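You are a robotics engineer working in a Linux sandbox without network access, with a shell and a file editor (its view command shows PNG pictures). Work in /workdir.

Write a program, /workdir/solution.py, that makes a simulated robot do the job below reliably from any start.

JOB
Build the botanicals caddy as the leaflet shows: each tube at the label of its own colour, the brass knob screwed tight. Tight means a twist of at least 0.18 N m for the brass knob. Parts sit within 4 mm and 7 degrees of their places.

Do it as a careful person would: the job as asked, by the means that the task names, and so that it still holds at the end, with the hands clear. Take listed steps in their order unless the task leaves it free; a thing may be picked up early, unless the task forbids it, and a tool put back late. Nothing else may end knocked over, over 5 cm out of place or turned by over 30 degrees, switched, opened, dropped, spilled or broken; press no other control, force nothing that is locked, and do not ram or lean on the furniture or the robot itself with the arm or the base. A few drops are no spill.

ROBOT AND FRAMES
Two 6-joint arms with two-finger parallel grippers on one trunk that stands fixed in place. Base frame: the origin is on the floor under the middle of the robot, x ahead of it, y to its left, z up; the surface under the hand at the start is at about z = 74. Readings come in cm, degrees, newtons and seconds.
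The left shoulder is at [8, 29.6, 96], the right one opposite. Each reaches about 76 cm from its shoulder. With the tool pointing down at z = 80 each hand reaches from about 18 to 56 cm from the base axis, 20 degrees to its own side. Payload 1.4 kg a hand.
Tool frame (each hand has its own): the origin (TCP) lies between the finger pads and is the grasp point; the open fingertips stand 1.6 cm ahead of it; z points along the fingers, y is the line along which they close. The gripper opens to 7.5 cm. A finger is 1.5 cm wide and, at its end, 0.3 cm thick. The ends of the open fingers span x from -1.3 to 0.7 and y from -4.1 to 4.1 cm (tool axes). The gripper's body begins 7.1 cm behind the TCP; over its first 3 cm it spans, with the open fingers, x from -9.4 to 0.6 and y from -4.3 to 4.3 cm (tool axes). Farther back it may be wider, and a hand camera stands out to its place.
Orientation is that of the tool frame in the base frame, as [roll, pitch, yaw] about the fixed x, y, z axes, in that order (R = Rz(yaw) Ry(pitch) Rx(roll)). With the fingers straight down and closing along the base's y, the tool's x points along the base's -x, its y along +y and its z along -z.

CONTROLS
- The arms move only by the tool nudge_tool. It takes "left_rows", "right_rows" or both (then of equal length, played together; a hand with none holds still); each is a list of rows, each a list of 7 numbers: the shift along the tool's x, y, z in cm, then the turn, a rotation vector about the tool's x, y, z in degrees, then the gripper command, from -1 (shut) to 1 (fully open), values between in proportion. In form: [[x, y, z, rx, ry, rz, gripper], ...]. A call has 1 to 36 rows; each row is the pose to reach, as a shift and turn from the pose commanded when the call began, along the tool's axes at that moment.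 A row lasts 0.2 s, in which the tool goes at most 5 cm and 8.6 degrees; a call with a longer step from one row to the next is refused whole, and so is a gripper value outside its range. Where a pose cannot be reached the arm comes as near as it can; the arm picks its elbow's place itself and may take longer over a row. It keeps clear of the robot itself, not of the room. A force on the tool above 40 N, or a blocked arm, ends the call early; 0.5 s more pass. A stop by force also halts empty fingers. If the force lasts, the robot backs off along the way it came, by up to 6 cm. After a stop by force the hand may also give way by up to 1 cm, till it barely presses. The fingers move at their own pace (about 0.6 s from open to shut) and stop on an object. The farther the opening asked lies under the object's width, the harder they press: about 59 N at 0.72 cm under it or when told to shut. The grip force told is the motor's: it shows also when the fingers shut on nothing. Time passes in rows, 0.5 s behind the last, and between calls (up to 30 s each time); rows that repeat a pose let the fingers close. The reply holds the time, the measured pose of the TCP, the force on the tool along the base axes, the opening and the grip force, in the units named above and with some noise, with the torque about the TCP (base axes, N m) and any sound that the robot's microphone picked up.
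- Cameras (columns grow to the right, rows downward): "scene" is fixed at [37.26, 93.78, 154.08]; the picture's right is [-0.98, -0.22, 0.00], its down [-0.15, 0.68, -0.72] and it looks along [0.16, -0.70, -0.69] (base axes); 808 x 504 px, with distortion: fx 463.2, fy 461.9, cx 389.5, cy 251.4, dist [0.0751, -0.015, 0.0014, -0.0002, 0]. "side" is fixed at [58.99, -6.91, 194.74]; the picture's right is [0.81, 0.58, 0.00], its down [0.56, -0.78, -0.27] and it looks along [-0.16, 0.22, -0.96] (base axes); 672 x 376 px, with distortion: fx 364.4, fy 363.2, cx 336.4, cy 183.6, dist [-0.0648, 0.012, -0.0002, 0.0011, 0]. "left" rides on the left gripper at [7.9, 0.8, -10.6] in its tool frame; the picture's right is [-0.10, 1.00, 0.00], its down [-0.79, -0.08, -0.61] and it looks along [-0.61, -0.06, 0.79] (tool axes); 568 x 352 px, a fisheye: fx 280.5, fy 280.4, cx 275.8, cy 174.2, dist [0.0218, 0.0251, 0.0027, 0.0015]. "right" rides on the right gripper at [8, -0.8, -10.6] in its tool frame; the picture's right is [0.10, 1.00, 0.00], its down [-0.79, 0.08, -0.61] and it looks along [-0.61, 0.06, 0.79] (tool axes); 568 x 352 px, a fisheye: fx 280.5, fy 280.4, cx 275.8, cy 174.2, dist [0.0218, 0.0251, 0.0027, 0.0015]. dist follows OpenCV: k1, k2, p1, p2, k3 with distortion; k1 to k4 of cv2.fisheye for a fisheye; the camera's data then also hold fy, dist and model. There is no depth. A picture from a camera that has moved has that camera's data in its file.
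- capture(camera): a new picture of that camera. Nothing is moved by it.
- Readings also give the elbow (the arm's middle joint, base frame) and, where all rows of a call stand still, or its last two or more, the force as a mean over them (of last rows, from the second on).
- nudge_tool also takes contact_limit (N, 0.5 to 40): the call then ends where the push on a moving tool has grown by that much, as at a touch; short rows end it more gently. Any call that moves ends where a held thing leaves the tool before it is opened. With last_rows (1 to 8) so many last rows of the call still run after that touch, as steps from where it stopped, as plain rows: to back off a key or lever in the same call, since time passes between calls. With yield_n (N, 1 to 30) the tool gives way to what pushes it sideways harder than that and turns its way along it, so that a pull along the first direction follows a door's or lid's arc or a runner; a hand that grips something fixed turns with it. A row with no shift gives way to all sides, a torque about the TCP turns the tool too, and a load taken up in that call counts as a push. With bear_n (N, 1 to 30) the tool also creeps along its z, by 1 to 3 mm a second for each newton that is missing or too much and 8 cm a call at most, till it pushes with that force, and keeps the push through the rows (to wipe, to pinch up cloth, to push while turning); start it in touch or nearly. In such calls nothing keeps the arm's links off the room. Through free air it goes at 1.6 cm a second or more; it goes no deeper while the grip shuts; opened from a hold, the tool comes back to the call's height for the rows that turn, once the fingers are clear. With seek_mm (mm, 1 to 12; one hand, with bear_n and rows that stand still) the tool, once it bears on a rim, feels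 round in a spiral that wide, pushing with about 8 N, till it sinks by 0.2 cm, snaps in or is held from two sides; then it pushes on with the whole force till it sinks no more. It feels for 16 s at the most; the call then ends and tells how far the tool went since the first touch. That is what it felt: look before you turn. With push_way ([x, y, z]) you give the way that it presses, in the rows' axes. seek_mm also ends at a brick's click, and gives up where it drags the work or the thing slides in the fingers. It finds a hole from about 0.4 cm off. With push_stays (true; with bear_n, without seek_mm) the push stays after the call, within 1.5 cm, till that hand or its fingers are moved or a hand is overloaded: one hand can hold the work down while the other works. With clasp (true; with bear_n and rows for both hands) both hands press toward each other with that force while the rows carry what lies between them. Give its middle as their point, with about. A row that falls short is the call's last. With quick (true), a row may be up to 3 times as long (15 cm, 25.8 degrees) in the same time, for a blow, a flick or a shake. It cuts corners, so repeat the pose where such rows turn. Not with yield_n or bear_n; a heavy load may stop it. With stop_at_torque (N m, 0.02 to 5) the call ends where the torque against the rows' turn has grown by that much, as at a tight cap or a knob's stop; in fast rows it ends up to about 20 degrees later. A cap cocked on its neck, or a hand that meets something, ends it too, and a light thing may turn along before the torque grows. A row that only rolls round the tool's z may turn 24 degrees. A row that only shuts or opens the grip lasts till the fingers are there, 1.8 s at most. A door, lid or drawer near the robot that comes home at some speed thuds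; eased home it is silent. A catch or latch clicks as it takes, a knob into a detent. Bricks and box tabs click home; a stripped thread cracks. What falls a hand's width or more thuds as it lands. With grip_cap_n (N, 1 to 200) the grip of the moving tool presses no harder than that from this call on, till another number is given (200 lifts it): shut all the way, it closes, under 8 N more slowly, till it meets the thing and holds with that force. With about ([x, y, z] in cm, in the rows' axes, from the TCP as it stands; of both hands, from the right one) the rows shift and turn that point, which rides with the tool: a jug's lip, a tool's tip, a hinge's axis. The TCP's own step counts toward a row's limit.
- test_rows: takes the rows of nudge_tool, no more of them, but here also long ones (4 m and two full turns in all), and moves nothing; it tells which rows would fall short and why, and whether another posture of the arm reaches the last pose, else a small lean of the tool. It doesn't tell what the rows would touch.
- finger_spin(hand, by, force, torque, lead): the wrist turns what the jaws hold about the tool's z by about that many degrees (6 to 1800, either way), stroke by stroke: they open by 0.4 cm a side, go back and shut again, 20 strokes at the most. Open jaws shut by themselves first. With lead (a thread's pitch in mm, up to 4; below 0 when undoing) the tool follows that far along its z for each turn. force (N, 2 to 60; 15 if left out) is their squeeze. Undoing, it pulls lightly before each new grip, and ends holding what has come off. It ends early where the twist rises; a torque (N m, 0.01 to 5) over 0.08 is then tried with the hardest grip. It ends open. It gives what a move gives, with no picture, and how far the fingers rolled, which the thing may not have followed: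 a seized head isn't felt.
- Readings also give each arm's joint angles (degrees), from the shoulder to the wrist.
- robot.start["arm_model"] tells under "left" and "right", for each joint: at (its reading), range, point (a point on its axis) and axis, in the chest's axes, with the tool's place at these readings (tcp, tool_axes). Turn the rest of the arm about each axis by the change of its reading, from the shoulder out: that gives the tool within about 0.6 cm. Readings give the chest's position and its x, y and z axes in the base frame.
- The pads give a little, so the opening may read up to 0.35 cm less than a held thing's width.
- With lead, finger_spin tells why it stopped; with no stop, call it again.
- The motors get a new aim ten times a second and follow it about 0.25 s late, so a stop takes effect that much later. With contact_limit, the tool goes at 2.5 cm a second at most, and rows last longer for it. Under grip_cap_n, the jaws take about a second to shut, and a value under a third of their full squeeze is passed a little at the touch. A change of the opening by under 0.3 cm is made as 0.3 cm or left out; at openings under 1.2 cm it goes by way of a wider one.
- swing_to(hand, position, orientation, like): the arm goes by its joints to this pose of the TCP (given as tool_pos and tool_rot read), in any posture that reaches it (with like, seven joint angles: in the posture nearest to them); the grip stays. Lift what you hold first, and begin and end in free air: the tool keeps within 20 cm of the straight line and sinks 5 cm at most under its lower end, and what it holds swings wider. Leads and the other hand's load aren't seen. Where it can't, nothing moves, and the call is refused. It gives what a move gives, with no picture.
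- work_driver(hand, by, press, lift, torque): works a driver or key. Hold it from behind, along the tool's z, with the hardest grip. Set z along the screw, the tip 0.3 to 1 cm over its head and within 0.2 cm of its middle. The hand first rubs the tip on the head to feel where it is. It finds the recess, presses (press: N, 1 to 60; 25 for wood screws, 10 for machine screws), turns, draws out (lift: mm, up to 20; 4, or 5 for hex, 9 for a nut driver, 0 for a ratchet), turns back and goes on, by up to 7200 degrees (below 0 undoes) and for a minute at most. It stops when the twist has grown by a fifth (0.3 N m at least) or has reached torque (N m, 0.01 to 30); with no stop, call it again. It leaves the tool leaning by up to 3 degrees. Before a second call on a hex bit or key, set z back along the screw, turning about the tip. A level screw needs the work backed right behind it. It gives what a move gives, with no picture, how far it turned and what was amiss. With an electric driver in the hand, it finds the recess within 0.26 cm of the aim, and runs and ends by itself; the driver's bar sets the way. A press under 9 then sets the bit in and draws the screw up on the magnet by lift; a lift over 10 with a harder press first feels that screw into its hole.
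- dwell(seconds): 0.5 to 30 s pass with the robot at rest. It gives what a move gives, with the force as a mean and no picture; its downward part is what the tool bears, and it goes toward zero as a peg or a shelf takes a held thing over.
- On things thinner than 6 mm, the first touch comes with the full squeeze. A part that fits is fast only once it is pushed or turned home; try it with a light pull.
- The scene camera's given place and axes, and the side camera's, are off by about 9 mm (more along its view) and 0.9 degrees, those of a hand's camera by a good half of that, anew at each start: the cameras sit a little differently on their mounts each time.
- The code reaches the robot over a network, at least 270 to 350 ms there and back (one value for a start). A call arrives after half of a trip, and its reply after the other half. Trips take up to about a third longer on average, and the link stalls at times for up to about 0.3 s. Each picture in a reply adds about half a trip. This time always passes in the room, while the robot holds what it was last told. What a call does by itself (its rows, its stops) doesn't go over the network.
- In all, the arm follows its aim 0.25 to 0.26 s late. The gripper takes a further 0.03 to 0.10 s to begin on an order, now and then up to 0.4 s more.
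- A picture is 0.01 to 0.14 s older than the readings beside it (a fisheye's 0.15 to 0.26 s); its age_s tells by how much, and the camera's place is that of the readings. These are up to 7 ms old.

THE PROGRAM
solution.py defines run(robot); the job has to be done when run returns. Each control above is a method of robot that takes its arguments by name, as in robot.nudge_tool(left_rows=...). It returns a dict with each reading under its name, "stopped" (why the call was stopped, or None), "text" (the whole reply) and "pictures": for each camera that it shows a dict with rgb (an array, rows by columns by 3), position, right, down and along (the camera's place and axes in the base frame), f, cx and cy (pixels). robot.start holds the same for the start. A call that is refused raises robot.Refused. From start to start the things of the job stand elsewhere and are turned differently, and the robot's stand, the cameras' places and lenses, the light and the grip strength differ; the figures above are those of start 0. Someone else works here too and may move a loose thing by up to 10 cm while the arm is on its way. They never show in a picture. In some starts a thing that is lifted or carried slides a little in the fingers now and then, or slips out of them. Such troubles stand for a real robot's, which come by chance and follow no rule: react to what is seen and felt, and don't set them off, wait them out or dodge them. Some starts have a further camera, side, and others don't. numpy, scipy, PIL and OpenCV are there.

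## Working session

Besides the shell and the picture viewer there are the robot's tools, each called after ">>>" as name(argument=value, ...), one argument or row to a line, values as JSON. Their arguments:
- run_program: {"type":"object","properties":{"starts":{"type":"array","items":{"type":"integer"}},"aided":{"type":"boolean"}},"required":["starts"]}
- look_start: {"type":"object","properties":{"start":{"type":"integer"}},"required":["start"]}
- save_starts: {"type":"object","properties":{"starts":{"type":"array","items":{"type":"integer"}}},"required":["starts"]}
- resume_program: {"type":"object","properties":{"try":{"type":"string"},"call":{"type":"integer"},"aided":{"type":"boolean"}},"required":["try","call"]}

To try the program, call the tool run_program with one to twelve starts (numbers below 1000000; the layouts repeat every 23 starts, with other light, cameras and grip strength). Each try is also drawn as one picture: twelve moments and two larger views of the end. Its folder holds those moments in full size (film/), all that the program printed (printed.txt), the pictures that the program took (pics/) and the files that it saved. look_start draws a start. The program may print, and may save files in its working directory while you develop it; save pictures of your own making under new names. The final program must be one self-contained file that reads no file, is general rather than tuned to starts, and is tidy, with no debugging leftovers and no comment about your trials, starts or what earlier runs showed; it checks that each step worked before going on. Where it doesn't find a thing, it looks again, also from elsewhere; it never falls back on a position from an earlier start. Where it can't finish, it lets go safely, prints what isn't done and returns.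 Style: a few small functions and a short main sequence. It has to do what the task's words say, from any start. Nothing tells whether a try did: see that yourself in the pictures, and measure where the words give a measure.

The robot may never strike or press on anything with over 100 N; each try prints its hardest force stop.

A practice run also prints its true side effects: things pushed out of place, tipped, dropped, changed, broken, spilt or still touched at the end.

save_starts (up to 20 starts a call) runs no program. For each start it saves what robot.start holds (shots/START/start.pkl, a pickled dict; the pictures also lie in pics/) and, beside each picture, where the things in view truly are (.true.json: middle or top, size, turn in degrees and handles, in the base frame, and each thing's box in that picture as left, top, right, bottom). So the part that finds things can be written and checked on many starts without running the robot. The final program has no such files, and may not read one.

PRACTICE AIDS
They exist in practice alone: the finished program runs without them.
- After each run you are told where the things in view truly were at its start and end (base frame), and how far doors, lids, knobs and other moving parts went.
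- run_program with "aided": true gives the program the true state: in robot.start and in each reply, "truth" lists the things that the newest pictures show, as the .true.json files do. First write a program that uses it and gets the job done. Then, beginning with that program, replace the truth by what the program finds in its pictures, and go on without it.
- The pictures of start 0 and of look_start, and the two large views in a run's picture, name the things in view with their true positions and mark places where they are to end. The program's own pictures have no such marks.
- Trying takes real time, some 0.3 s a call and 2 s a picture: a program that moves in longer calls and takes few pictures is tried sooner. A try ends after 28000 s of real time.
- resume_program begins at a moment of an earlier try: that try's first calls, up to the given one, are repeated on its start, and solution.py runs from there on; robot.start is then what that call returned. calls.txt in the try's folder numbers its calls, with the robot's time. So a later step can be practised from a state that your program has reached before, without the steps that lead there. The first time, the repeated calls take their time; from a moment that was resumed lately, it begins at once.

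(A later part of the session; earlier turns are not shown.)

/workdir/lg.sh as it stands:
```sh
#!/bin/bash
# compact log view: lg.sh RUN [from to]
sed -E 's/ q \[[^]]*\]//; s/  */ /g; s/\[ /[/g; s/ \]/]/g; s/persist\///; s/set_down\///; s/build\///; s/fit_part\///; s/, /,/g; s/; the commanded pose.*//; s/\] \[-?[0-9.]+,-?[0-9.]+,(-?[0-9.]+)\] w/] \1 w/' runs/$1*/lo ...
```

>>> run_program(
  starts=[95,101,102,103,106,108,109,114],
  aided=true,
)

```text
start 95: the program ran to its end; ended at 1141 s after 530 calls; force stops 0; side effects: none; picture: runs/012_start95/film.png
truly, at the start (base frame, cm): marble caddy base middle [57.7, 0.4, 81.1], turned 87.0 degrees; walnut sleeve middle [42.4, 48.2, 76.1], turned 169.0 degrees; walnut sleeve middle [63.2, 36.9, 76.1], turned 17.0 degrees; bamboo guide plate middle [43.6, 26.0, 75.2], turned 7.0 degrees; blue-capped pea flower tube middle [40.1, -21.8, 79.8], turned -96.0 degrees; red-capped hibiscus tube middle [55.1, -22.8, 79.8], turned -120.0 degrees; yellow-capped chamomile tube middle [38.3, -16.5, 79.8], turned -78.0 degrees; purple-capped lavender tube middle [56.5, -17.4, 79.8], turned -102.0 degrees; green-capped mint tube middle [36.5, -11.2, 79.8], turned -60.0 degrees; pink-capped rose tube middle [41.9, -27.1, 79.8], turned -51.0 degrees; orange-capped calendula tube middle [53.8, -28.3, 79.8], turned -75.0 degrees; brass knob middle [61.7, 19.7, 75.8], turned -46.0 degrees; bamboo tube holder middle [39.2, -19.2, 75.3], turned -71.0 degrees
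truly, at the end (base frame, cm): marble caddy base middle [57.7, 0.4, 81.1], turned 87.0 degrees; walnut sleeve middle [57.6, 0.4, 84.7], turned 106.0 degrees; walnut sleeve middle [57.6, 0.4, 78.1], turned -20.0 degrees; bamboo guide plate middle [57.6, 0.4, 81.4], turned -17.0 degrees; blue-capped pea flower tube middle [63.5, 0.1, 80.1], turned -39.0 degrees; red-capped hibiscus tube middle [61.5, 4.8, 80.2], turned -62.0 degrees; yellow-capped chamomile tube middle [56.7, 6.1, 80.1], turned -65.0 degrees; purple-capped lavender tube middle [52.6, 3.2, 80.1], turned -79.0 degrees; green-capped mint tube middle [52.4, -1.8, 80.1], turned -46.0 degrees; pink-capped rose tube middle [56.1, -5.2, 80.1], turned -29.0 degrees; orange-capped calendula tube middle [61.1, -4.3, 80.1], turned -51.0 degrees; brass knob middle [57.6, 0.4, 88.6], turned -82.0 degrees; bamboo tube holder middle [39.1, -19.2, 75.3], turned -71.0 degrees; bamboo tube holder middle [54.9, -22.9, 75.3], turned -103.0 degrees
Looking again: the sleeve is not where it should be.
The caddy is built and its knob is tight.

start 101: the program ran to its end; ended at 1748 s after 1082 calls; force stops 0; side effects: none; picture: runs/012_start101/film.png
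truly, at the start (base frame, cm): marble caddy base middle [55.3, 5.0, 81.1], turned 75.0 degrees; walnut sleeve middle [40.7, 33.9, 76.1], turned 117.0 degrees; walnut sleeve middle [49.7, 50.5, 76.1], turned 41.0 degrees; bamboo guide plate middle [57.8, 29.1, 75.2], turned 81.0 degrees; blue-capped pea flower tube middle [37.6, -25.0, 79.8], turned -106.0 degrees; red-capped hibiscus tube middle [62.1, -20.4, 79.8], turned -83.0 degrees; yellow-capped chamomile tube middle [36.7, -19.5, 79.8], turned -88.0 degrees; purple-capped lavender tube middle [59.9, -15.3, 79.8], turned -65.0 degrees; green-capped mint tube middle [35.8, -13.9, 79.8], turned -70.0 degrees; pink-capped rose tube middle [38.4, -30.5, 79.8], turned -61.0 degrees; orange-capped calendula tube middle [64.3, -25.6, 79.8], turned -38.0 degrees; brass knob middle [55.0, 42.8, 75.8], turned -167.0 degrees; bamboo tube holder middle [37.1, -22.2, 75.3], turned -81.0 degrees; bamboo tube holder middle [62.1, -20.4, 75.3], turned -67.0 degrees
truly, at the end (base frame, cm): marble caddy base middle [55.6, 5.2, 81.1], turned 74.0 degrees; walnut sleeve middle [55.6, 5.2, 84.9], turned 76.0 degrees; bamboo guide plate middle [55.6, 5.2, 81.5], turned 50.0 degrees; blue-capped pea flower tube middle [37.6, -25.0, 79.8], turned -106.0 degrees; red-capped hibiscus tube middle [61.1, 6.7, 80.1], turned -63.0 degrees; yellow-capped chamomile tube middle [36.7, -19.5, 79.8], turned -88.0 degrees; purple-capped lavender tube middle [59.3, -15.6, 79.8], turned -60.0 degrees; green-capped mint tube middle [35.8, -13.9, 79.8], turned -70.0 degrees; pink-capped rose tube middle [38.4, -30.5, 79.8], turned -61.0 degrees; orange-capped calendula tube middle [64.0, -25.8, 79.8], turned -37.0 degrees; brass knob middle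 [55.0, 42.8, 75.8], turned -167.0 degrees; bamboo tube holder middle [37.1, -22.2, 75.3], turned -81.0 degrees; bamboo tube holder middle [61.7, -20.7, 75.3], turned -66.0 degrees
Looking again: the purple tube doesn't go in.
Looking again: the purple tube doesn't go in.
Looking again: the purple tube doesn't go in.
Looking again: the purple tube doesn't go in.
Looking again: the purple tube doesn't go in.
Looking again: the purple tube doesn't go in.
Looking again: the purple tube doesn't go in.
Looking again: the purple tube doesn't go in.
Stopping: there is no getting on with the purple tube.
Not done: blue tube, yellow tube, purple tube, green tube, pink tube, orange tube, knob, tightening.

start 102: the program ran to its end; ended at 890 s after 460 calls; force stops 0; side effects: none; picture: runs/012_start102/film.png
truly, at the start (base frame, cm): marble caddy base middle [63.0, -3.4, 81.1], turned -179.0 degrees; walnut sleeve middle [33.0, 34.0, 76.1], turned -118.0 degrees; walnut sleeve middle [52.1, 41.4, 76.1], turned 126.0 degrees; bamboo guide plate middle [51.5, 21.8, 75.2], turned -103.0 degrees; blue-capped pea flower tube middle [36.6, -22.4, 79.8], turned -96.0 degrees; red-capped hibiscus tube middle [59.6, -24.1, 79.8], turned -139.0 degrees; yellow-capped chamomile tube middle [34.8, -17.1, 79.8], turned -78.0 degrees; purple-capped lavender tube middle [62.7, -19.4, 79.8], turned -121.0 degrees; green-capped mint tube middle [33.0, -11.8, 79.8], turned -60.0 degrees; pink-capped rose tube middle [38.4, -27.7, 79.8], turned -51.0 degrees; orange-capped calendula tube middle [56.5, -28.7, 79.8], turned -94.0 degrees; brass knob middle [68.2, 20.8, 75.8], turned -75.0 degrees; bamboo tube holder middle [35.7, -19.7, 75.3], turned -71.0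 degrees; bamboo tube holder middle [59.6, -24.1, 75.3], turned -123.0 degrees
truly, at the end (base frame, cm): marble caddy base middle [63.0, -3.4, 81.1], turned -179.0 degrees; walnut sleeve middle [63.0, -3.4, 84.7], turned 171.0 degrees; bamboo guide plate middle [62.9, -3.4, 81.4], turned -110.0 degrees; blue-capped pea flower tube middle [36.9, -22.3, 79.8], turned -95.0 degrees; red-capped hibiscus tube middle [57.6, -1.3, 80.2], turned -116.0 degrees; yellow-capped chamomile tube middle [58.0, -6.3, 80.2], turned -68.0 degrees; purple-capped lavender tube middle [62.1, -9.1, 80.2], turned -120.0 degrees; green-capped mint tube middle [66.9, -7.7, 80.2], turned -57.0 degrees; pink-capped rose tube middle [38.8, -27.7, 79.8], turned -48.0 degrees; orange-capped calendula tube middle [66.2, 1.4, 80.2], turned -69.0 degrees; brass knob middle [68.2, 20.8, 75.8], turned -75.0 degrees; bamboo tube holder middle [35.9, -19.7, 75.3], turned -70.0 degrees; bamboo tube holder middle [59.3, -24.1, 75.3], turned -125.0 degrees
Looking again: the pink tube is not where it should be.
Looking again: the pink tube is not where it should be.
Looking again: the pink tube doesn't go in.
Looking again: the place of the pink tube is out of reach.
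Looking again: the place of the pink tube is out of reach.
Looking again: the place of the pink tube is out of reach.
Looking again: the place of the pink tube is out of reach.
Looking again: the place of the pink tube is out of reach.
Stopping: there is no getting on with the pink tube.
Not done: blue tube, pink tube, knob, tightening.

start 103: the program ran to its end; ended at 991 s after 467 calls; force stops 0; side effects: none; picture: runs/012_start103/film.png
truly, at the start (base frame, cm): marble caddy base middle [45.3, 5.0, 81.1], turned -163.0 degrees; walnut sleeve middle [77.9, 30.5, 76.1], turned 54.0 degrees; walnut sleeve middle [60.9, 15.9, 76.1], turned -116.0 degrees; bamboo guide plate middle [56.4, 27.8, 75.2], turned 84.0 degrees; blue-capped pea flower tube middle [51.3, -23.4, 79.8], turned -85.0 degrees; red-capped hibiscus tube middle [71.3, -9.0, 79.8], turned -124.0 degrees; yellow-capped chamomile tube middle [48.5, -18.5, 79.8], turned -67.0 degrees; purple-capped lavender tube middle [73.1, -3.7, 79.8], turned -106.0 degrees; green-capped mint tube middle [45.7, -13.7, 79.8], turned -49.0 degrees; pink-capped rose tube middle [54.1, -28.2, 79.8], turned -40.0 degrees; orange-capped calendula tube middle [69.6, -14.3, 79.8], turned -79.0 degrees; brass knob middle [59.7, 41.9, 75.8], turned 36.0 degrees; bamboo valve holder middle [-7.0, -53.7, 75.1], turned 180.0 degrees; bamboo tube holder middle [49.9, -21.0, 75.3], turned -60.0 degrees
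truly, at the end (base frame, cm): marble caddy base middle [45.3, 4.9, 81.1], turned -163.0 degrees; walnut sleeve middle [45.3, 4.9, 78.1], turned 32.0 degrees; walnut sleeve middle [45.2, 4.9, 84.7], turned -129.0 degrees; bamboo guide plate middle [45.3, 4.8, 81.4], turned 44.0 degrees; blue-capped pea flower tube middle [43.5, 10.3, 80.1], turned -54.0 degrees; red-capped hibiscus tube middle [39.9, 6.9, 80.1], turned -94.0 degrees; yellow-capped chamomile tube middle [40.3, 1.9, 80.1], turned -35.0 degrees; purple-capped lavender tube middle [44.6, -0.8, 80.1], turned -93.0 degrees; green-capped mint tube middle [49.3, 0.6, 80.1], turned -36.0 degrees; pink-capped rose tube middle [51.2, 5.4, 80.1], turned -26.0 degrees; orange-capped calendula tube middle [48.6, 9.7, 80.1], turned -49.0 degrees; brass knob middle [45.3, 4.9, 88.6], turned -25.0 degrees; bamboo tube holder middle [49.8, -21.0, 75.3], turned -60.0 degrees
The caddy is built and its knob is tight.

start 106: the program ran to its end; ended at 1205 s after 549 calls; force stops 0; side effects: none; picture: runs/012_start106/film.png
truly, at the start (base frame, cm): marble caddy base middle [59.3, -6.2, 81.1], turned -175.0 degrees; walnut sleeve middle [69.4, 30.4, 76.1], turned -64.0 degrees; walnut sleeve middle [39.3, 27.4, 76.1], turned 72.0 degrees; bamboo guide plate middle [52.6, 18.2, 75.2], turned 80.0 degrees; blue-capped pea flower tube middle [38.6, -30.4, 79.8], turned -126.0 degrees; red-capped hibiscus tube middle [48.8, -32.4, 79.8], turned -105.0 degrees; yellow-capped chamomile tube middle [39.7, -24.9, 79.8], turned -108.0 degrees; purple-capped lavender tube middle [48.8, -26.8, 79.8], turned -87.0 degrees; green-capped mint tube middle [40.8, -19.4, 79.8], turned -90.0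 degrees; pink-capped rose tube middle [37.5, -35.9, 79.8], turned -81.0 degrees; orange-capped calendula tube middle [48.9, -38.0, 79.8], turned -60.0 degrees; brass knob middle [74.0, 13.4, 75.8], turned -91.0 degrees; bamboo tube holder middle [39.1, -27.7, 75.3], turned -101.0 degrees; bamboo tube holder middle [48.8, -32.4, 75.3], turned -89.0 degrees; bamboo valve holder middle [-12.0, -63.7, 75.1], turned 180.0 degrees
truly, at the end (base frame, cm): marble caddy base middle [58.8, -0.7, 81.1], turned -175.0 degrees; walnut sleeve middle [58.9, -0.7, 84.7], turned 21.0 degrees; bamboo guide plate middle [58.9, -0.7, 81.4], turned 32.0 degrees; blue-capped pea flower tube middle [58.4, 5.0, 80.1], turned -100.0 degrees; red-capped hibiscus tube middle [54.0, 2.4, 80.1], turned -70.0 degrees; yellow-capped chamomile tube middle [53.4, -2.5, 80.1], turned -90.0 degrees; purple-capped lavender tube middle [56.9, -6.2, 80.1], turned -71.0 degrees; green-capped mint tube middle [61.9, -5.7, 80.1], turned -88.0 degrees; pink-capped rose tube middle [64.6, -1.4, 80.1], turned -55.0 degrees; orange-capped calendula tube middle [63.1, 3.3, 80.1], turned -34.0 degrees; brass knob middle [58.9, -0.8, 88.6], turned -129.0 degrees; bamboo tube holder middle [39.0, -27.7, 75.3], turned -102.0 degrees; bamboo tube holder middle [48.5, -32.4, 75.3], turned -90.0 degrees
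Looking again: the base is not where it should be.
Looking again: the green tube is not where it should be.
The caddy is built and its knob is tight.

start 108: the program ran to its end; ended at 1069 s after 516 calls; force stops 0; side effects: none; picture: runs/012_start108/film.png
truly, at the start (base frame, cm): marble caddy base middle [46.9, -1.2, 81.1], turned -4.0 degrees; walnut sleeve middle [73.3, 13.7, 76.1], turned -104.0 degrees; walnut sleeve middle [58.6, 35.0, 76.1], turned -108.0 degrees; bamboo guide plate middle [49.9, 21.7, 75.2], turned -177.0 degrees; blue-capped pea flower tube middle [46.6, -27.7, 79.8], turned -91.0 degrees; red-capped hibiscus tube middle [68.3, -22.2, 79.8], turned -102.0 degrees; yellow-capped chamomile tube middle [44.3, -22.6, 79.8], turned -73.0 degrees; purple-capped lavender tube middle [67.9, -16.6, 79.8], turned -84.0 degrees; green-capped mint tube middle [42.0, -17.5, 79.8], turned -55.0 degrees; pink-capped rose tube middle [48.9, -32.8, 79.8], turned -46.0 degrees; orange-capped calendula tube middle [68.6, -27.8, 79.8], turned -57.0 degrees; brass knob middle [73.8, 24.4, 75.8], turned -63.0 degrees; bamboo tube holder middle [45.5, -25.1, 75.3], turned -66.0 degrees; bamboo tube holder middle [68.3, -22.2, 75.3], turned -86.0 degrees
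truly, at the end (base frame, cm): marble caddy base middle [46.9, -1.2, 81.1], turned -4.0 degrees; walnut sleeve middle [46.9, -1.2, 78.1], turned -129.0 degrees; walnut sleeve middle [46.8, -1.2, 84.7], turned -152.0 degrees; bamboo guide plate middle [46.8, -1.1, 81.4], turned 150.0 degrees; blue-capped pea flower tube middle [46.5, -6.9, 80.1], turned -82.0 degrees; red-capped hibiscus tube middle [51.2, -5.2, 80.1], turned -76.0 degrees; yellow-capped chamomile tube middle [52.7, -0.2, 80.1], turned -64.0 degrees; purple-capped lavender tube middle [49.7, 3.9, 80.1], turned -33.0 degrees; green-capped mint tube middle [44.8, 4.3, 80.1], turned -38.0 degrees; pink-capped rose tube middle [41.3, 0.4, 80.1], turned -2.0 degrees; orange-capped calendula tube middle [42.1, -4.4, 80.1], turned -31.0 degrees; brass knob middle [46.9, -1.2, 88.6], turned -113.0 degrees; bamboo tube holder middle [45.4, -25.2, 75.3], turned -66.0 degrees
Looking again: the guide plate is not where it should be.
The caddy is built and its knob is tight.

start 109: the program ran to its end; ended at 1179 s after 578 calls; force stops 0; side effects: none; picture: runs/012_start109/film.png
truly, at the start (base frame, cm): marble caddy base middle [62.0, -6.1, 81.1], turned -179.0 degrees; walnut sleeve middle [53.1, 30.5, 76.1], turned 71.0 degrees; walnut sleeve middle [39.6, 24.3, 76.1], turned 114.0 degrees; bamboo guide plate middle [55.0, 17.2, 75.2], turned -82.0 degrees; blue-capped pea flower tube middle [40.4, -21.6, 79.8], turned -127.0 degrees; red-capped hibiscus tube middle [55.6, -29.3, 79.8], turned -127.0 degrees; yellow-capped chamomile tube middle [41.6, -16.1, 79.8], turned -109.0 degrees; purple-capped lavender tube middle [57.6, -24.0, 79.8], turned -109.0 degrees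; green-capped mint tube middle [42.8, -10.7, 79.8], turned -91.0 degrees; pink-capped rose tube middle [39.3, -27.1, 79.8], turned -82.0 degrees; orange-capped calendula tube middle [53.6, -34.5, 79.8], turned -82.0 degrees; brass knob middle [72.8, 24.9, 75.8], turned 124.0 degrees; bamboo tube holder middle [41.0, -18.9, 75.3], turned -102.0 degrees; bamboo valve holder middle [-7.0, -63.7, 75.1], turned 180.0 degrees
truly, at the end (base frame, cm): marble caddy base middle [62.0, -6.1, 81.1], turned -179.0 degrees; walnut sleeve middle [62.1, -6.1, 78.1], turned 39.0 degrees; walnut sleeve middle [62.1, -6.1, 84.7], turned 33.0 degrees; bamboo guide plate middle [62.0, -6.1, 81.4], turned -129.0 degrees; blue-capped pea flower tube middle [62.0, -0.2, 80.1], turned -113.0 degrees; red-capped hibiscus tube middle [57.5, -2.6, 80.1], turned -97.0 degrees; yellow-capped chamomile tube middle [56.5, -7.4, 80.1], turned -96.0 degrees; purple-capped lavender tube middle [59.7, -11.3, 80.1], turned -105.0 degrees; green-capped mint tube middle [64.6, -11.4, 80.1], turned -102.0 degrees; pink-capped rose tube middle [67.8, -7.4, 80.1], turned -8.0 degrees; orange-capped calendula tube middle [66.5, -2.5, 80.1], turned -34.0 degrees; brass knob middle [62.0, -6.1, 88.6], turned 67.0 degrees; bamboo tube holder middle [41.0, -18.9, 75.3], turned -102.0 degrees; bamboo tube holder middle [55.3, -29.3, 75.3], turned -112.0 degrees
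The caddy is built and its knob is tight.

start 114: the program ran to its end; ended at 527 s after 227 calls; force stops 0; side effects: none; picture: runs/012_start114/film.png
truly, at the start (base frame, cm): marble caddy base middle [53.7, -5.3, 81.1], turned -87.0 degrees; walnut sleeve middle [27.2, 24.4, 76.1], turned -1.0 degrees; walnut sleeve middle [50.2, 32.4, 76.1], turned -131.0 degrees; bamboo guide plate middle [52.0, 17.2, 75.2], turned -103.0 degrees; blue-capped pea flower tube middle [35.1, -24.3, 79.8], turned -102.0 degrees; red-capped hibiscus tube middle [47.1, -33.4, 79.8], turned -94.0 degrees; yellow-capped chamomile tube middle [33.8, -18.9, 79.8], turned -84.0 degrees; purple-capped lavender tube middle [45.9, -27.9, 79.8], turned -76.0 degrees; green-capped mint tube middle [32.5, -13.4, 79.8], turned -66.0 degrees; pink-capped rose tube middle [36.4, -29.8, 79.8], turned -57.0 degrees; orange-capped calendula tube middle [48.3, -38.9, 79.8], turned -49.0 degrees; brass knob middle [37.3, 28.1, 75.8], turned 58.0 degrees; bamboo tube holder middle [34.5, -21.6, 75.3], turned -77.0 degrees; bamboo tube holder middle [47.1, -33.4, 75.3], turned -78.0 degrees
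truly, at the end (base frame, cm): marble caddy base middle [53.7, -5.3, 81.1], turned -87.0 degrees; walnut sleeve middle [27.2, 24.4, 76.1], turned -1.0 degrees; bamboo guide plate middle [53.7, -5.3, 81.4], turned -138.0 degrees; blue-capped pea flower tube middle [35.1, -24.3, 79.8], turned -102.0 degrees; red-capped hibiscus tube middle [47.1, -33.4, 79.8], turned -94.0 degrees; yellow-capped chamomile tube middle [33.8, -18.9, 79.8], turned -84.0 degrees; purple-capped lavender tube middle [45.9, -27.9, 79.8], turned -76.0 degrees; green-capped mint tube middle [32.5, -13.4, 79.8], turned -66.0 degrees; pink-capped rose tube middle [36.4, -29.8, 79.8], turned -57.0 degrees; orange-capped calendula tube middle [48.3, -38.9, 79.8], turned -49.0 degrees; brass knob middle [37.3, 28.1, 75.8], turned 58.0 degrees; bamboo tube holder middle [34.5, -21.6, 75.3], turned -77.0 degrees; bamboo tube holder middle [47.1, -33.4, 75.3], turned -78.0 degrees
Looking again: the guide plate is not in the fingers.
Looking again: the sleeve is not in the fingers.
Looking again: the sleeve is not in the fingers.
Looking again: the sleeve is not in the fingers.
Looking again: the sleeve is not in the fingers.
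Looking again: the sleeve is not in the fingers.
Looking again: the sleeve is not in the fingers.
Looking again: the left arm was stopped on its way.
Looking again: the sleeve is not in the fingers.
Stopping: there is no getting on with the sleeve.
Not done: blue tube, red tube, yellow tube, purple tube, green tube, pink tube, orange tube, sleeve, knob, tightening.
```

```bash
cd /workdir && ./lg.sh 012_start101 | grep -n 'PLAN\|TROUBLE' | head -20; ./lg.sh 012_start101 74 190 | grep -v 'track base' | cut -c1-140
```

```text
37: 31 87.3 PLAN left sleeve cost 0.6 tilt 50
61: 54 129.4 PLAN left guide plate cost 3.4 tilt 40
86: 78 171.6 PLAN left sleeve cost 0.1 tilt 35
112: 103 220.9 PLAN right red tube cost 6.9 tilt 55
147: 137 278.8 PLAN right purple tube cost 0.3 tilt 45
247: 236 428.8 TROUBLE the purple tube doesn't go in
357: 342 594.6 TROUBLE the purple tube doesn't go in
455: 436 743.9 TROUBLE the purple tube doesn't go in
613: 590 977.3 TROUBLE the purple tube doesn't go in
788: 761 1231.7 TROUBLE the purple tube doesn't go in
906: 875 1406.7 TROUBLE the purple tube doesn't go in
1017: 982 1574.7 TROUBLE the purple tube doesn't go in
1115:1076 1724.5 TROUBLE the purple tube doesn't go in
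1116:1076 1724.5 TROUBLE there is no getting on with the purple tube
 74 168.4 l lower/move 14 [55.1 5.3 82.6] miss [-0.05 -0.11 0.05] F [-1.7,1.1,-0.1] -0.02 w 2.46
 75 169.4 l let_go/grip 1 [55.1 5.2 82.7] F [-1.1,0.8,0.2] -0.03 w 3.48
 76 171.6 l let_go/move 7 [55.6 5. 86.3] miss [0.47 -0.19 0.6] F [-0.1,0.5,-1.4] -0.03 w 3.48
 78 171.6 track guide plate ok 79 75 78 74 75 78 at [55.55 4.99 81.48] tilt 0.2 | err [-0.09 0.07 0.05] tt 0 yawerr -0.2
 78 171.6 PLAN left sleeve cost 0.1 tilt 35
 79 179.6 l pick_up/travel 27 [39.7 33.6 84.1] miss [0.63 -0.03 0.41] F [0.6,-0.9,1.9] 0.0 w 4.56
 80 179.6 track sleeve ok 80 81 at [40.91 33.97 76.1] tilt 0.1 | err [-0.03 0.05 -0.03] tt 0
 81 182.6 l pick_up/move 8 [40.4 34. 79.] miss [-0.08 0.03 -0.02] F [-0.4,-0.9,2.0] 0.02 w 4.56
 82 182.6 track sleeve ok 80 82 at [40.91 33.99 76.11] tilt 0.0 | err [-0.03 0.07 -0.03] tt 0
 83 185.1 l pick_up/move 6 [40.5 34. 77.6] miss [0.06 0.01 0.07] F [-0.1,-0.2,1.7] 0.01 w 4.56
 84 186.8 l pick_up/take/grip 1 [40.5 33.9 77.6] F [0.3,0.1,2.2] 0.02 w 2.19
 85 189.4 l pick_up/move 9 [40.7 34. 80.8] miss [0.17 0.04 0.24] F [-0.6,-0.8,-2.1] -0.02 w 2.19
 86 195.5 l travel 26 [55.2 5.6 94.] miss [-0.14 0.12 0.02] F [-6.0,3.1,-2.0] 0.03 w 2.16
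 88 195.5 track sleeve ok 93 89 94 89 91 91 at [55.6 5.43 92.51] tilt 0.4 | err [0.04 0.02 -0.02] tt 0
 89 198.8 l enter/lower/move 5 [55. 5.1 92.7] miss [-0.15 -0.08 -0.13] F [1.0,-0.1,1.5] 0.03 w 2.16
 91 198.8 track sleeve ok 91 90 92 87 91 90 at [55.37 4.89 91.21] tilt 0.3 | err [0. -0.02 -0.03] tt 0
 92 201.9 l enter/lower/move 4 [55.1 5. 92.2] miss [0.04 0.08 0.01] F [-0.3,-0.2,1.3] -0.02 w 2.16
 93 203.1 l enter/trim 2 [55.2 5.1 92.] miss [-0.04 -0.06 -0.22] F [0.6,-0.3,0.4] -0.02 w 2.16
 94 204.3 l enter/trim 2 [55.2 5.2 92.] miss [-0.01 0. -0.] F [-1.1,0.5,-0.1] -0.01 w 2.16
 95 207.1 l enter/lower/move 10 [55.1 5.2 90.3] miss [-0.08 -0. -0.25] F [0.3,-0.5,1.1] 0.02 w 2.16
 97 207.1 track sleeve ok 87 84 89 82 88 86 at [55.5 4.99 88.81] tilt 0.3 | err [0.01 -0.01 0.07] tt 0
 98 211.3 l lower/move 9 [55.2 5.1 86.2] miss [0. -0.03 0.01] F [0.4,-1.3,2.0] -0.01 w 2.16
 99 212.5 l let_go/grip 1 [55.2 5.1 86.1] F [-1.6,1.5,0.1] 0.04 w 3.35
 100 214.8 l let_go/move 7 [55.3 5. 89.2] miss [0.14 -0.03 0.13] F [-0.7,0.4,-1.6] 0.02 w 3.35
 102 214.8 track sleeve ok 72 66 73 65 67 72 at [55.63 4.95 84.72] tilt 0.6 | err [0.04 -0.05 -0.01] tt 0
 103 220.9 l go_watch/travel 19 [48.7 22.2 93.] miss [0.06 0.07 0.11] F [-3.7,-0.4,-0.6] 0.02 w 7.51
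 103 220.9 PLAN right red tube cost 6.9 tilt 55
 104 228.4 r pick_up/travel 21 [59.7 -20.9 90.] miss [-0.05 0.11 0.1] F [0.0,-0.5,1.2] 0.01 w 4.81
 105 228.4 track red tube ok 59 60 at [62.31 -20.35 79.84] tilt 0.1 | err [-0.08 0.05 0.] tt 0
 106 231.2 r pick_up/move 7 [61.9 -20.6 86.1] miss [0.08 -0.06 0.14] F [-3.3,0.5,1.6] 0.04 w 4.81
 107 231.2 track red tube ok 61 61 at [62.29 -20.36 79.85] tilt 0.2 | err [-0.1 0.03 0.02] tt 0
 108 233.8 r pick_up/move 6 [61.8 -20.5 84.6] miss [0.04 0.16 0.08] F [0.2,-0.3,0.5] 0.04 w 4.81
 109 235.5 r pick_up/take/grip 1 [61.9 -20.5 84.6] F [0.5,0.0,1.0] -0.06 w 2.46
 110 238.2 r pick_up/move 9 [61.6 -20.5 86.8] miss [-0.31 0.01 -0.84] F [-1.2,-1.1,-2.3] 0.03 w 2.46
 111 244.0 r travel 25 [60. 8. 99.9] miss [0.05 -0.15 -0.2] F [-5.7,-4.6,-2.5] 0.05 w 2.46
 113 244.0 track red tube ok 58 63 61 61 66 47 at [60.52 8.37 95.3] tilt 2.6 | err [-0.15 0.06 0.07] tt 2
 114 249.4 r enter/lower/move 16 [59.9 8.1 91.8] miss [0.02 -0.14 -0.05] F [-0.1,-0.2,2.0] -0.01 w 2.46
 116 249.4 track red tube ok 60 57 60 53 62 49 at [60.34 8.16 86.89] tilt 0.6 | err [0. -0.07 -0.05] tt 0
 117 252.5 r enter/lower/move 4 [59.8 8.1 91.] miss [-0.04 -0.15 -0.23] F [-0.8,-0.9,-0.4] -0.03 w 2.46
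 118 253.7 r enter/trim 2 [59.9 8.3 91.1] miss [0.02 0.07 -0.09] F [0.9,0.1,1.8] 0.04 w 2.46
 119 254.9 r enter/trim 2 [59.8 8.2 90.9] miss [-0.06 -0.04 -0.14] F [1.2,0.1,1.0] 0.0 w 2.46
 120 256.1 r enter/trim 2 [59.9 8.2 90.9] miss [0.04 0.01 -0.02] F [-0.7,0.3,1.3] 0.03 w 2.46
 121 257.3 r enter/trim 2 [59.9 8.3 90.9] miss [-0.01 0.01 -0.01] F [1.9,-0.6,-0.6] 0.05 w 2.46
 122 259.9 r enter/lower/move 9 [59.7 8.2 89.2] miss [-0.16 -0.01 -0.35] F [-1.4,-0.1,0.1] 0.01 w 2.46
 124 259.9 track red tube ok 61 56 63 55 67 56 at [60. 8.42 84.41] tilt 0.6 | err [-0.01 -0.1 -0.02] tt 1
 125 264.6 r enter/lower/move 12 [59.6 8.2 86.2] miss [-0.19 -0.06 -0.29] F [-0.1,0.8,0.5] -0.05 w 2.46
 126 265.8 r enter/trim 2 [59.7 8.2 86.1] miss [-0.07 -0.05 -0.2] F [4.2,2.8,0.4] 0.0 w 2.46
 127 267.1 r enter/trim 2 [59.8 8.2 86.1] miss [-0.03 0.01 -0.15] F [-2.5,-1.9,-0.8] -0.02 w 2.46
 128 268.2 r enter/trim 2 [59.8 8.2 86.] miss [-0.04 0.01 -0.04] F [-2.9,-1.9,0.7] 0.03 w 2.46
 129 269.5 r enter/trim 2 [59.8 8.2 86.1] miss [0. 0.05 0.03] F [-1.2,-0.5,1.0] 0.01 w 2.46
 130 272.1 r enter/lower/move 9 [59.8 8.3 85.5] miss [0.01 0.09 0.73] F [-3.0,-2.9,3.9] 0.03 w 2.46
 132 272.1 track red tube ok 39 0 48 0 0 48 at [60.24 8.59 80.76] tilt 0.6 | err [0.03 -0.04 -0.07] tt 0
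 133 275.2 r lower/move 4 [59.9 8.2 85.] miss [0.2 -0.1 0.12] F [-3.8,-2.7,0.8] -0.04 w 2.46
 134 276.6 r let_go/grip 1 [59.9 8.2 85.1] F [-0.3,0.6,-0.4] 0.01 w 3.56
 135 278.8 r let_go/move 7 [60. 8.4 88.1] miss [0.13 0.14 0.05] F [-0.1,0.3,-1.5] 0.01 w 3.56
 137 278.8 track red tube ok 53 0 53 0 0 53 at [60.19 8.47 80.09] tilt 0.5 | err [-0. -0.11 -0.03] tt 0
 137 278.8 PLAN right purple tube cost 0.3 tilt 45
 138 286.6 r pick_up/travel 19 [58.2 -15.7 90.6] miss [0.24 0.1 0.12] F [0.9,0.5,1.5] -0.02 w 4.75
 139 286.6 track purple tube ok 63 66 at [60.06 -15.25 79.82] tilt 0.1 | err [0.16 0.07 -0.01] tt 0
 140 289.3 r pick_up/move 7 [59.3 -15.5 85.7] miss [-0.31 -0.15 -0.4] F [-4.0,-0.7,0.4] 0.06 w 4.75
 141 289.3 track purple tube ok 58 58 at [60.06 -15.25 79.83] tilt 0.1 | err [0.15 0.05 0.01] tt 0
 142 291.8 r pick_up/move 5 [59.5 -15.5 84.5] miss [-0.06 -0.1 -0.1] F [-1.8,-0.6,1.6] 0.03 w 4.75
 143 293.2 r pick_up/take/grip 1 [59.5 -15.6 84.4] F [0.2,-0.2,2.9] 0.01 w 2.48
 144 295.8 r pick_up/move 9 [59.6 -15.5 87.5] miss [0.15 0.05 0.2] F [-1.4,-0.4,-2.7] 0.02 w 2.48
 145 301.4 r travel 24 [50.9 8.1 100.] miss [0.01 -0.05 -0.17] F [-5.0,-4.2,-3.5] -0.02 w 2.48
 147 301.4 track purple tube ok 60 54 67 50 58 54 at [51.17 8.31 95.55] tilt 0.8 | err [-0.02 -0.07 0.03] tt 1
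 148 307.1 r enter/lower/move 17 [50.7 8.4 91.4] miss [-0.1 -0.05 -0.11] F [2.0,1.0,1.3] -0.04 w 2.48
 150 307.1 track purple tube ok 65 56 67 53 57 64 at [51. 8.66 86.85] tilt 0.5 | err [0.01 -0.12 -0.07] tt 0
 151 310.3 r enter/lower/move 4 [50.7 8.4 90.8] miss [0.07 -0.13 -0.14] F [2.2,-0.1,1.2] -0.01 w 2.48
 152 311.5 r enter/trim 2 [50.7 8.4 90.7] miss [-0.01 -0.04 -0.12] F [-0.4,-0.8,0.8] 0.02 w 2.48
 153 312.7 r enter/trim 2 [50.7 8.4 90.7] miss [-0.04 -0.04 -0.04] F [-0.6,0.4,1.3] -0.01 w 2.48
 154 313.9 r enter/trim 2 [50.7 8.4 90.7] miss [-0.03 -0.03 -0.04] F [-1.9,-1.0,0.3] -0.03 w 2.48
 155 315.2 r enter/trim 2 [50.7 8.4 90.7] miss [-0.03 -0.03 -0.03] F [-1.8,0.0,-0.3] 0.0 w 2.48
 156 318.0 r enter/lower/move 10 [50.8 8.5 89.5] miss [0.1 0.07 0.22] F [0.9,1.8,1.6] -0.04 w 2.48
 158 318.0 track purple tube ok 68 51 69 50 53 64 at [51.19 8.87 85.02] tilt 0.4 | err [0.01 -0.07 -0.01] tt 1
 159 323.2 r enter/lower/move 14 [51.1 8.7 86.1] miss [0.03 0.05 -0.02] F [3.0,2.5,1.0] 0.09 w 2.48
 160 324.4 r enter/trim 2 [51. 8.7 86.] miss [-0.04 0.02 -0.05] F [0.6,-1.0,0.1] 0.04 w 2.48
 161 327.2 r enter/lower/move 10 [51.4 9. 85.6] miss [0.36 0.27 1.19] F [0.2,0.2,3.1] 0.04 w 2.48
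 163 327.2 track purple tube ok 63 53 65 51 54 61 at [51.87 9.38 81.24] tilt 1.2 | err [-0.09 -0.13 0.02] tt 2
 164 330.7 r enter/lower/move 6 [51. 8.7 87.5] miss [0.09 -0.02 0.04] F [-0.2,-0.4,-2.0] 0.0 w 2.48
 165 332.4 r enter/lower/move 4 [51.5 9.1 86.7] miss [-0.04 -0.13 -0.12] F [-3.5,-4.2,-0.3] 0.01 w 2.48
 167 332.4 track purple tube ok 57 49 60 48 52 56 at [51.88 9.4 82.17] tilt 0.7 | err [-0.06 -0.06 0.05] tt 0
 168 335.5 r enter/lower/move 4 [51.7 9.3 86.5] miss [0.08 0.03 0.37] F [1.1,-0.2,1.8] 0.07 w 2.48
 169 336.8 r enter/trim 2 [51.5 9.2 86.1] miss [-0.16 -0.12 -0.38] F [0.7,0.8,0.5] 0.03 w 2.48
 170 338.0 r enter/trim 2 [51.5 9.2 86.] miss [-0.09 -0.05 -0.18] F [-1.5,-2.7,-0.6] 0.03 w 2.48
 171 339.2 r enter/trim 2 [51.7 9.3 86.2] miss [0.1 -0.01 0.05] F [-1.1,-1.5,1.0] 0.04 w 2.48
 172 340.4 r enter/trim 2 [51.5 9.2 85.9] miss [-0.12 -0.07 -0.15] F [-3.5,-2.6,-0.2] -0.03 w 2.46
 173 343.2 r enter/lower/move 10 [51.8 9.6 85.7] miss [0.3 0.21 1.25] F [-0.7,-1.8,5.7] -0.01 w 2.46
 175 343.2 track purple tube ok 57 48 58 48 49 54 at [52.38 9.95 81.26] tilt 0.9 | err [-0.12 -0.15 -0.06] tt 2
 176 346.8 r enter/lower/move 6 [51.6 9.5 87.6] miss [0.13 0.11 0.18] F [-0.4,-1.0,-2.6] -0.04 w 2.46
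 177 348.4 r enter/lower/move 4 [52.1 9.6 86.7] miss [-0.19 0.06 -0.06] F [-4.5,-5.5,-0.2] 0.06 w 2.46
 179 348.4 track purple tube ok 57 51 56 51 58 46 at [52.55 9.86 82.23] tilt 0.5 | err [-0.13 -0.12 0.01] tt 1
 180 351.8 r enter/lower/move 5 [52.1 9.6 86.] miss [-0.22 -0.16 -0.21] F [-0.5,-1.2,-0.1] -0.03 w 2.46
 181 353.0 r enter/trim 2 [52.2 9.6 85.9] miss [-0.18 -0.05 -0.21] F [-2.5,-2.1,0.5] 0.03 w 2.46
 182 354.2 r enter/trim 2 [52.2 9.6 85.9] miss [-0.08 -0.08 -0.13] F [-0.8,-0.2,1.0] 0.03 w 2.46
 183 355.4 r enter/trim 2 [52.2 9.6 85.9] miss [-0.1 -0.06 -0.1] F [-2.3,-3.1,1.0] 0.02 w 2.46
 184 356.6 r enter/trim 2 [52.3 9.7 85.9] miss [-0.06 0.01 -0.01] F [-0.9,0.1,1.2] 0.01 w 2.46
 185 359.4 r enter/lower/move 10 [52.4 9.8 85.7] miss [0. 0.05 1.27] F [-3.7,-3.3,4.8] -0.03 w 2.46
 187 359.4 track purple tube ok 56 44 57 48 52 54 at [52.9 10.04 81.24] tilt 0.2 | err [-0.11 -0.05 -0.08] tt 1
 188 363.0 r enter/lower/move 6 [52.2 9.9 87.4] miss [-0.16 0.19 -0.05] F [-2.3,-4.1,-2.2] 0.04 w 2.46
 189 364.7 r enter/lower/move 4 [52.5 9.8 86.6] miss [-0.2 -0.05 -0.22] F [-0.3,0.0,-0.8] 0.09 w 2.46
```

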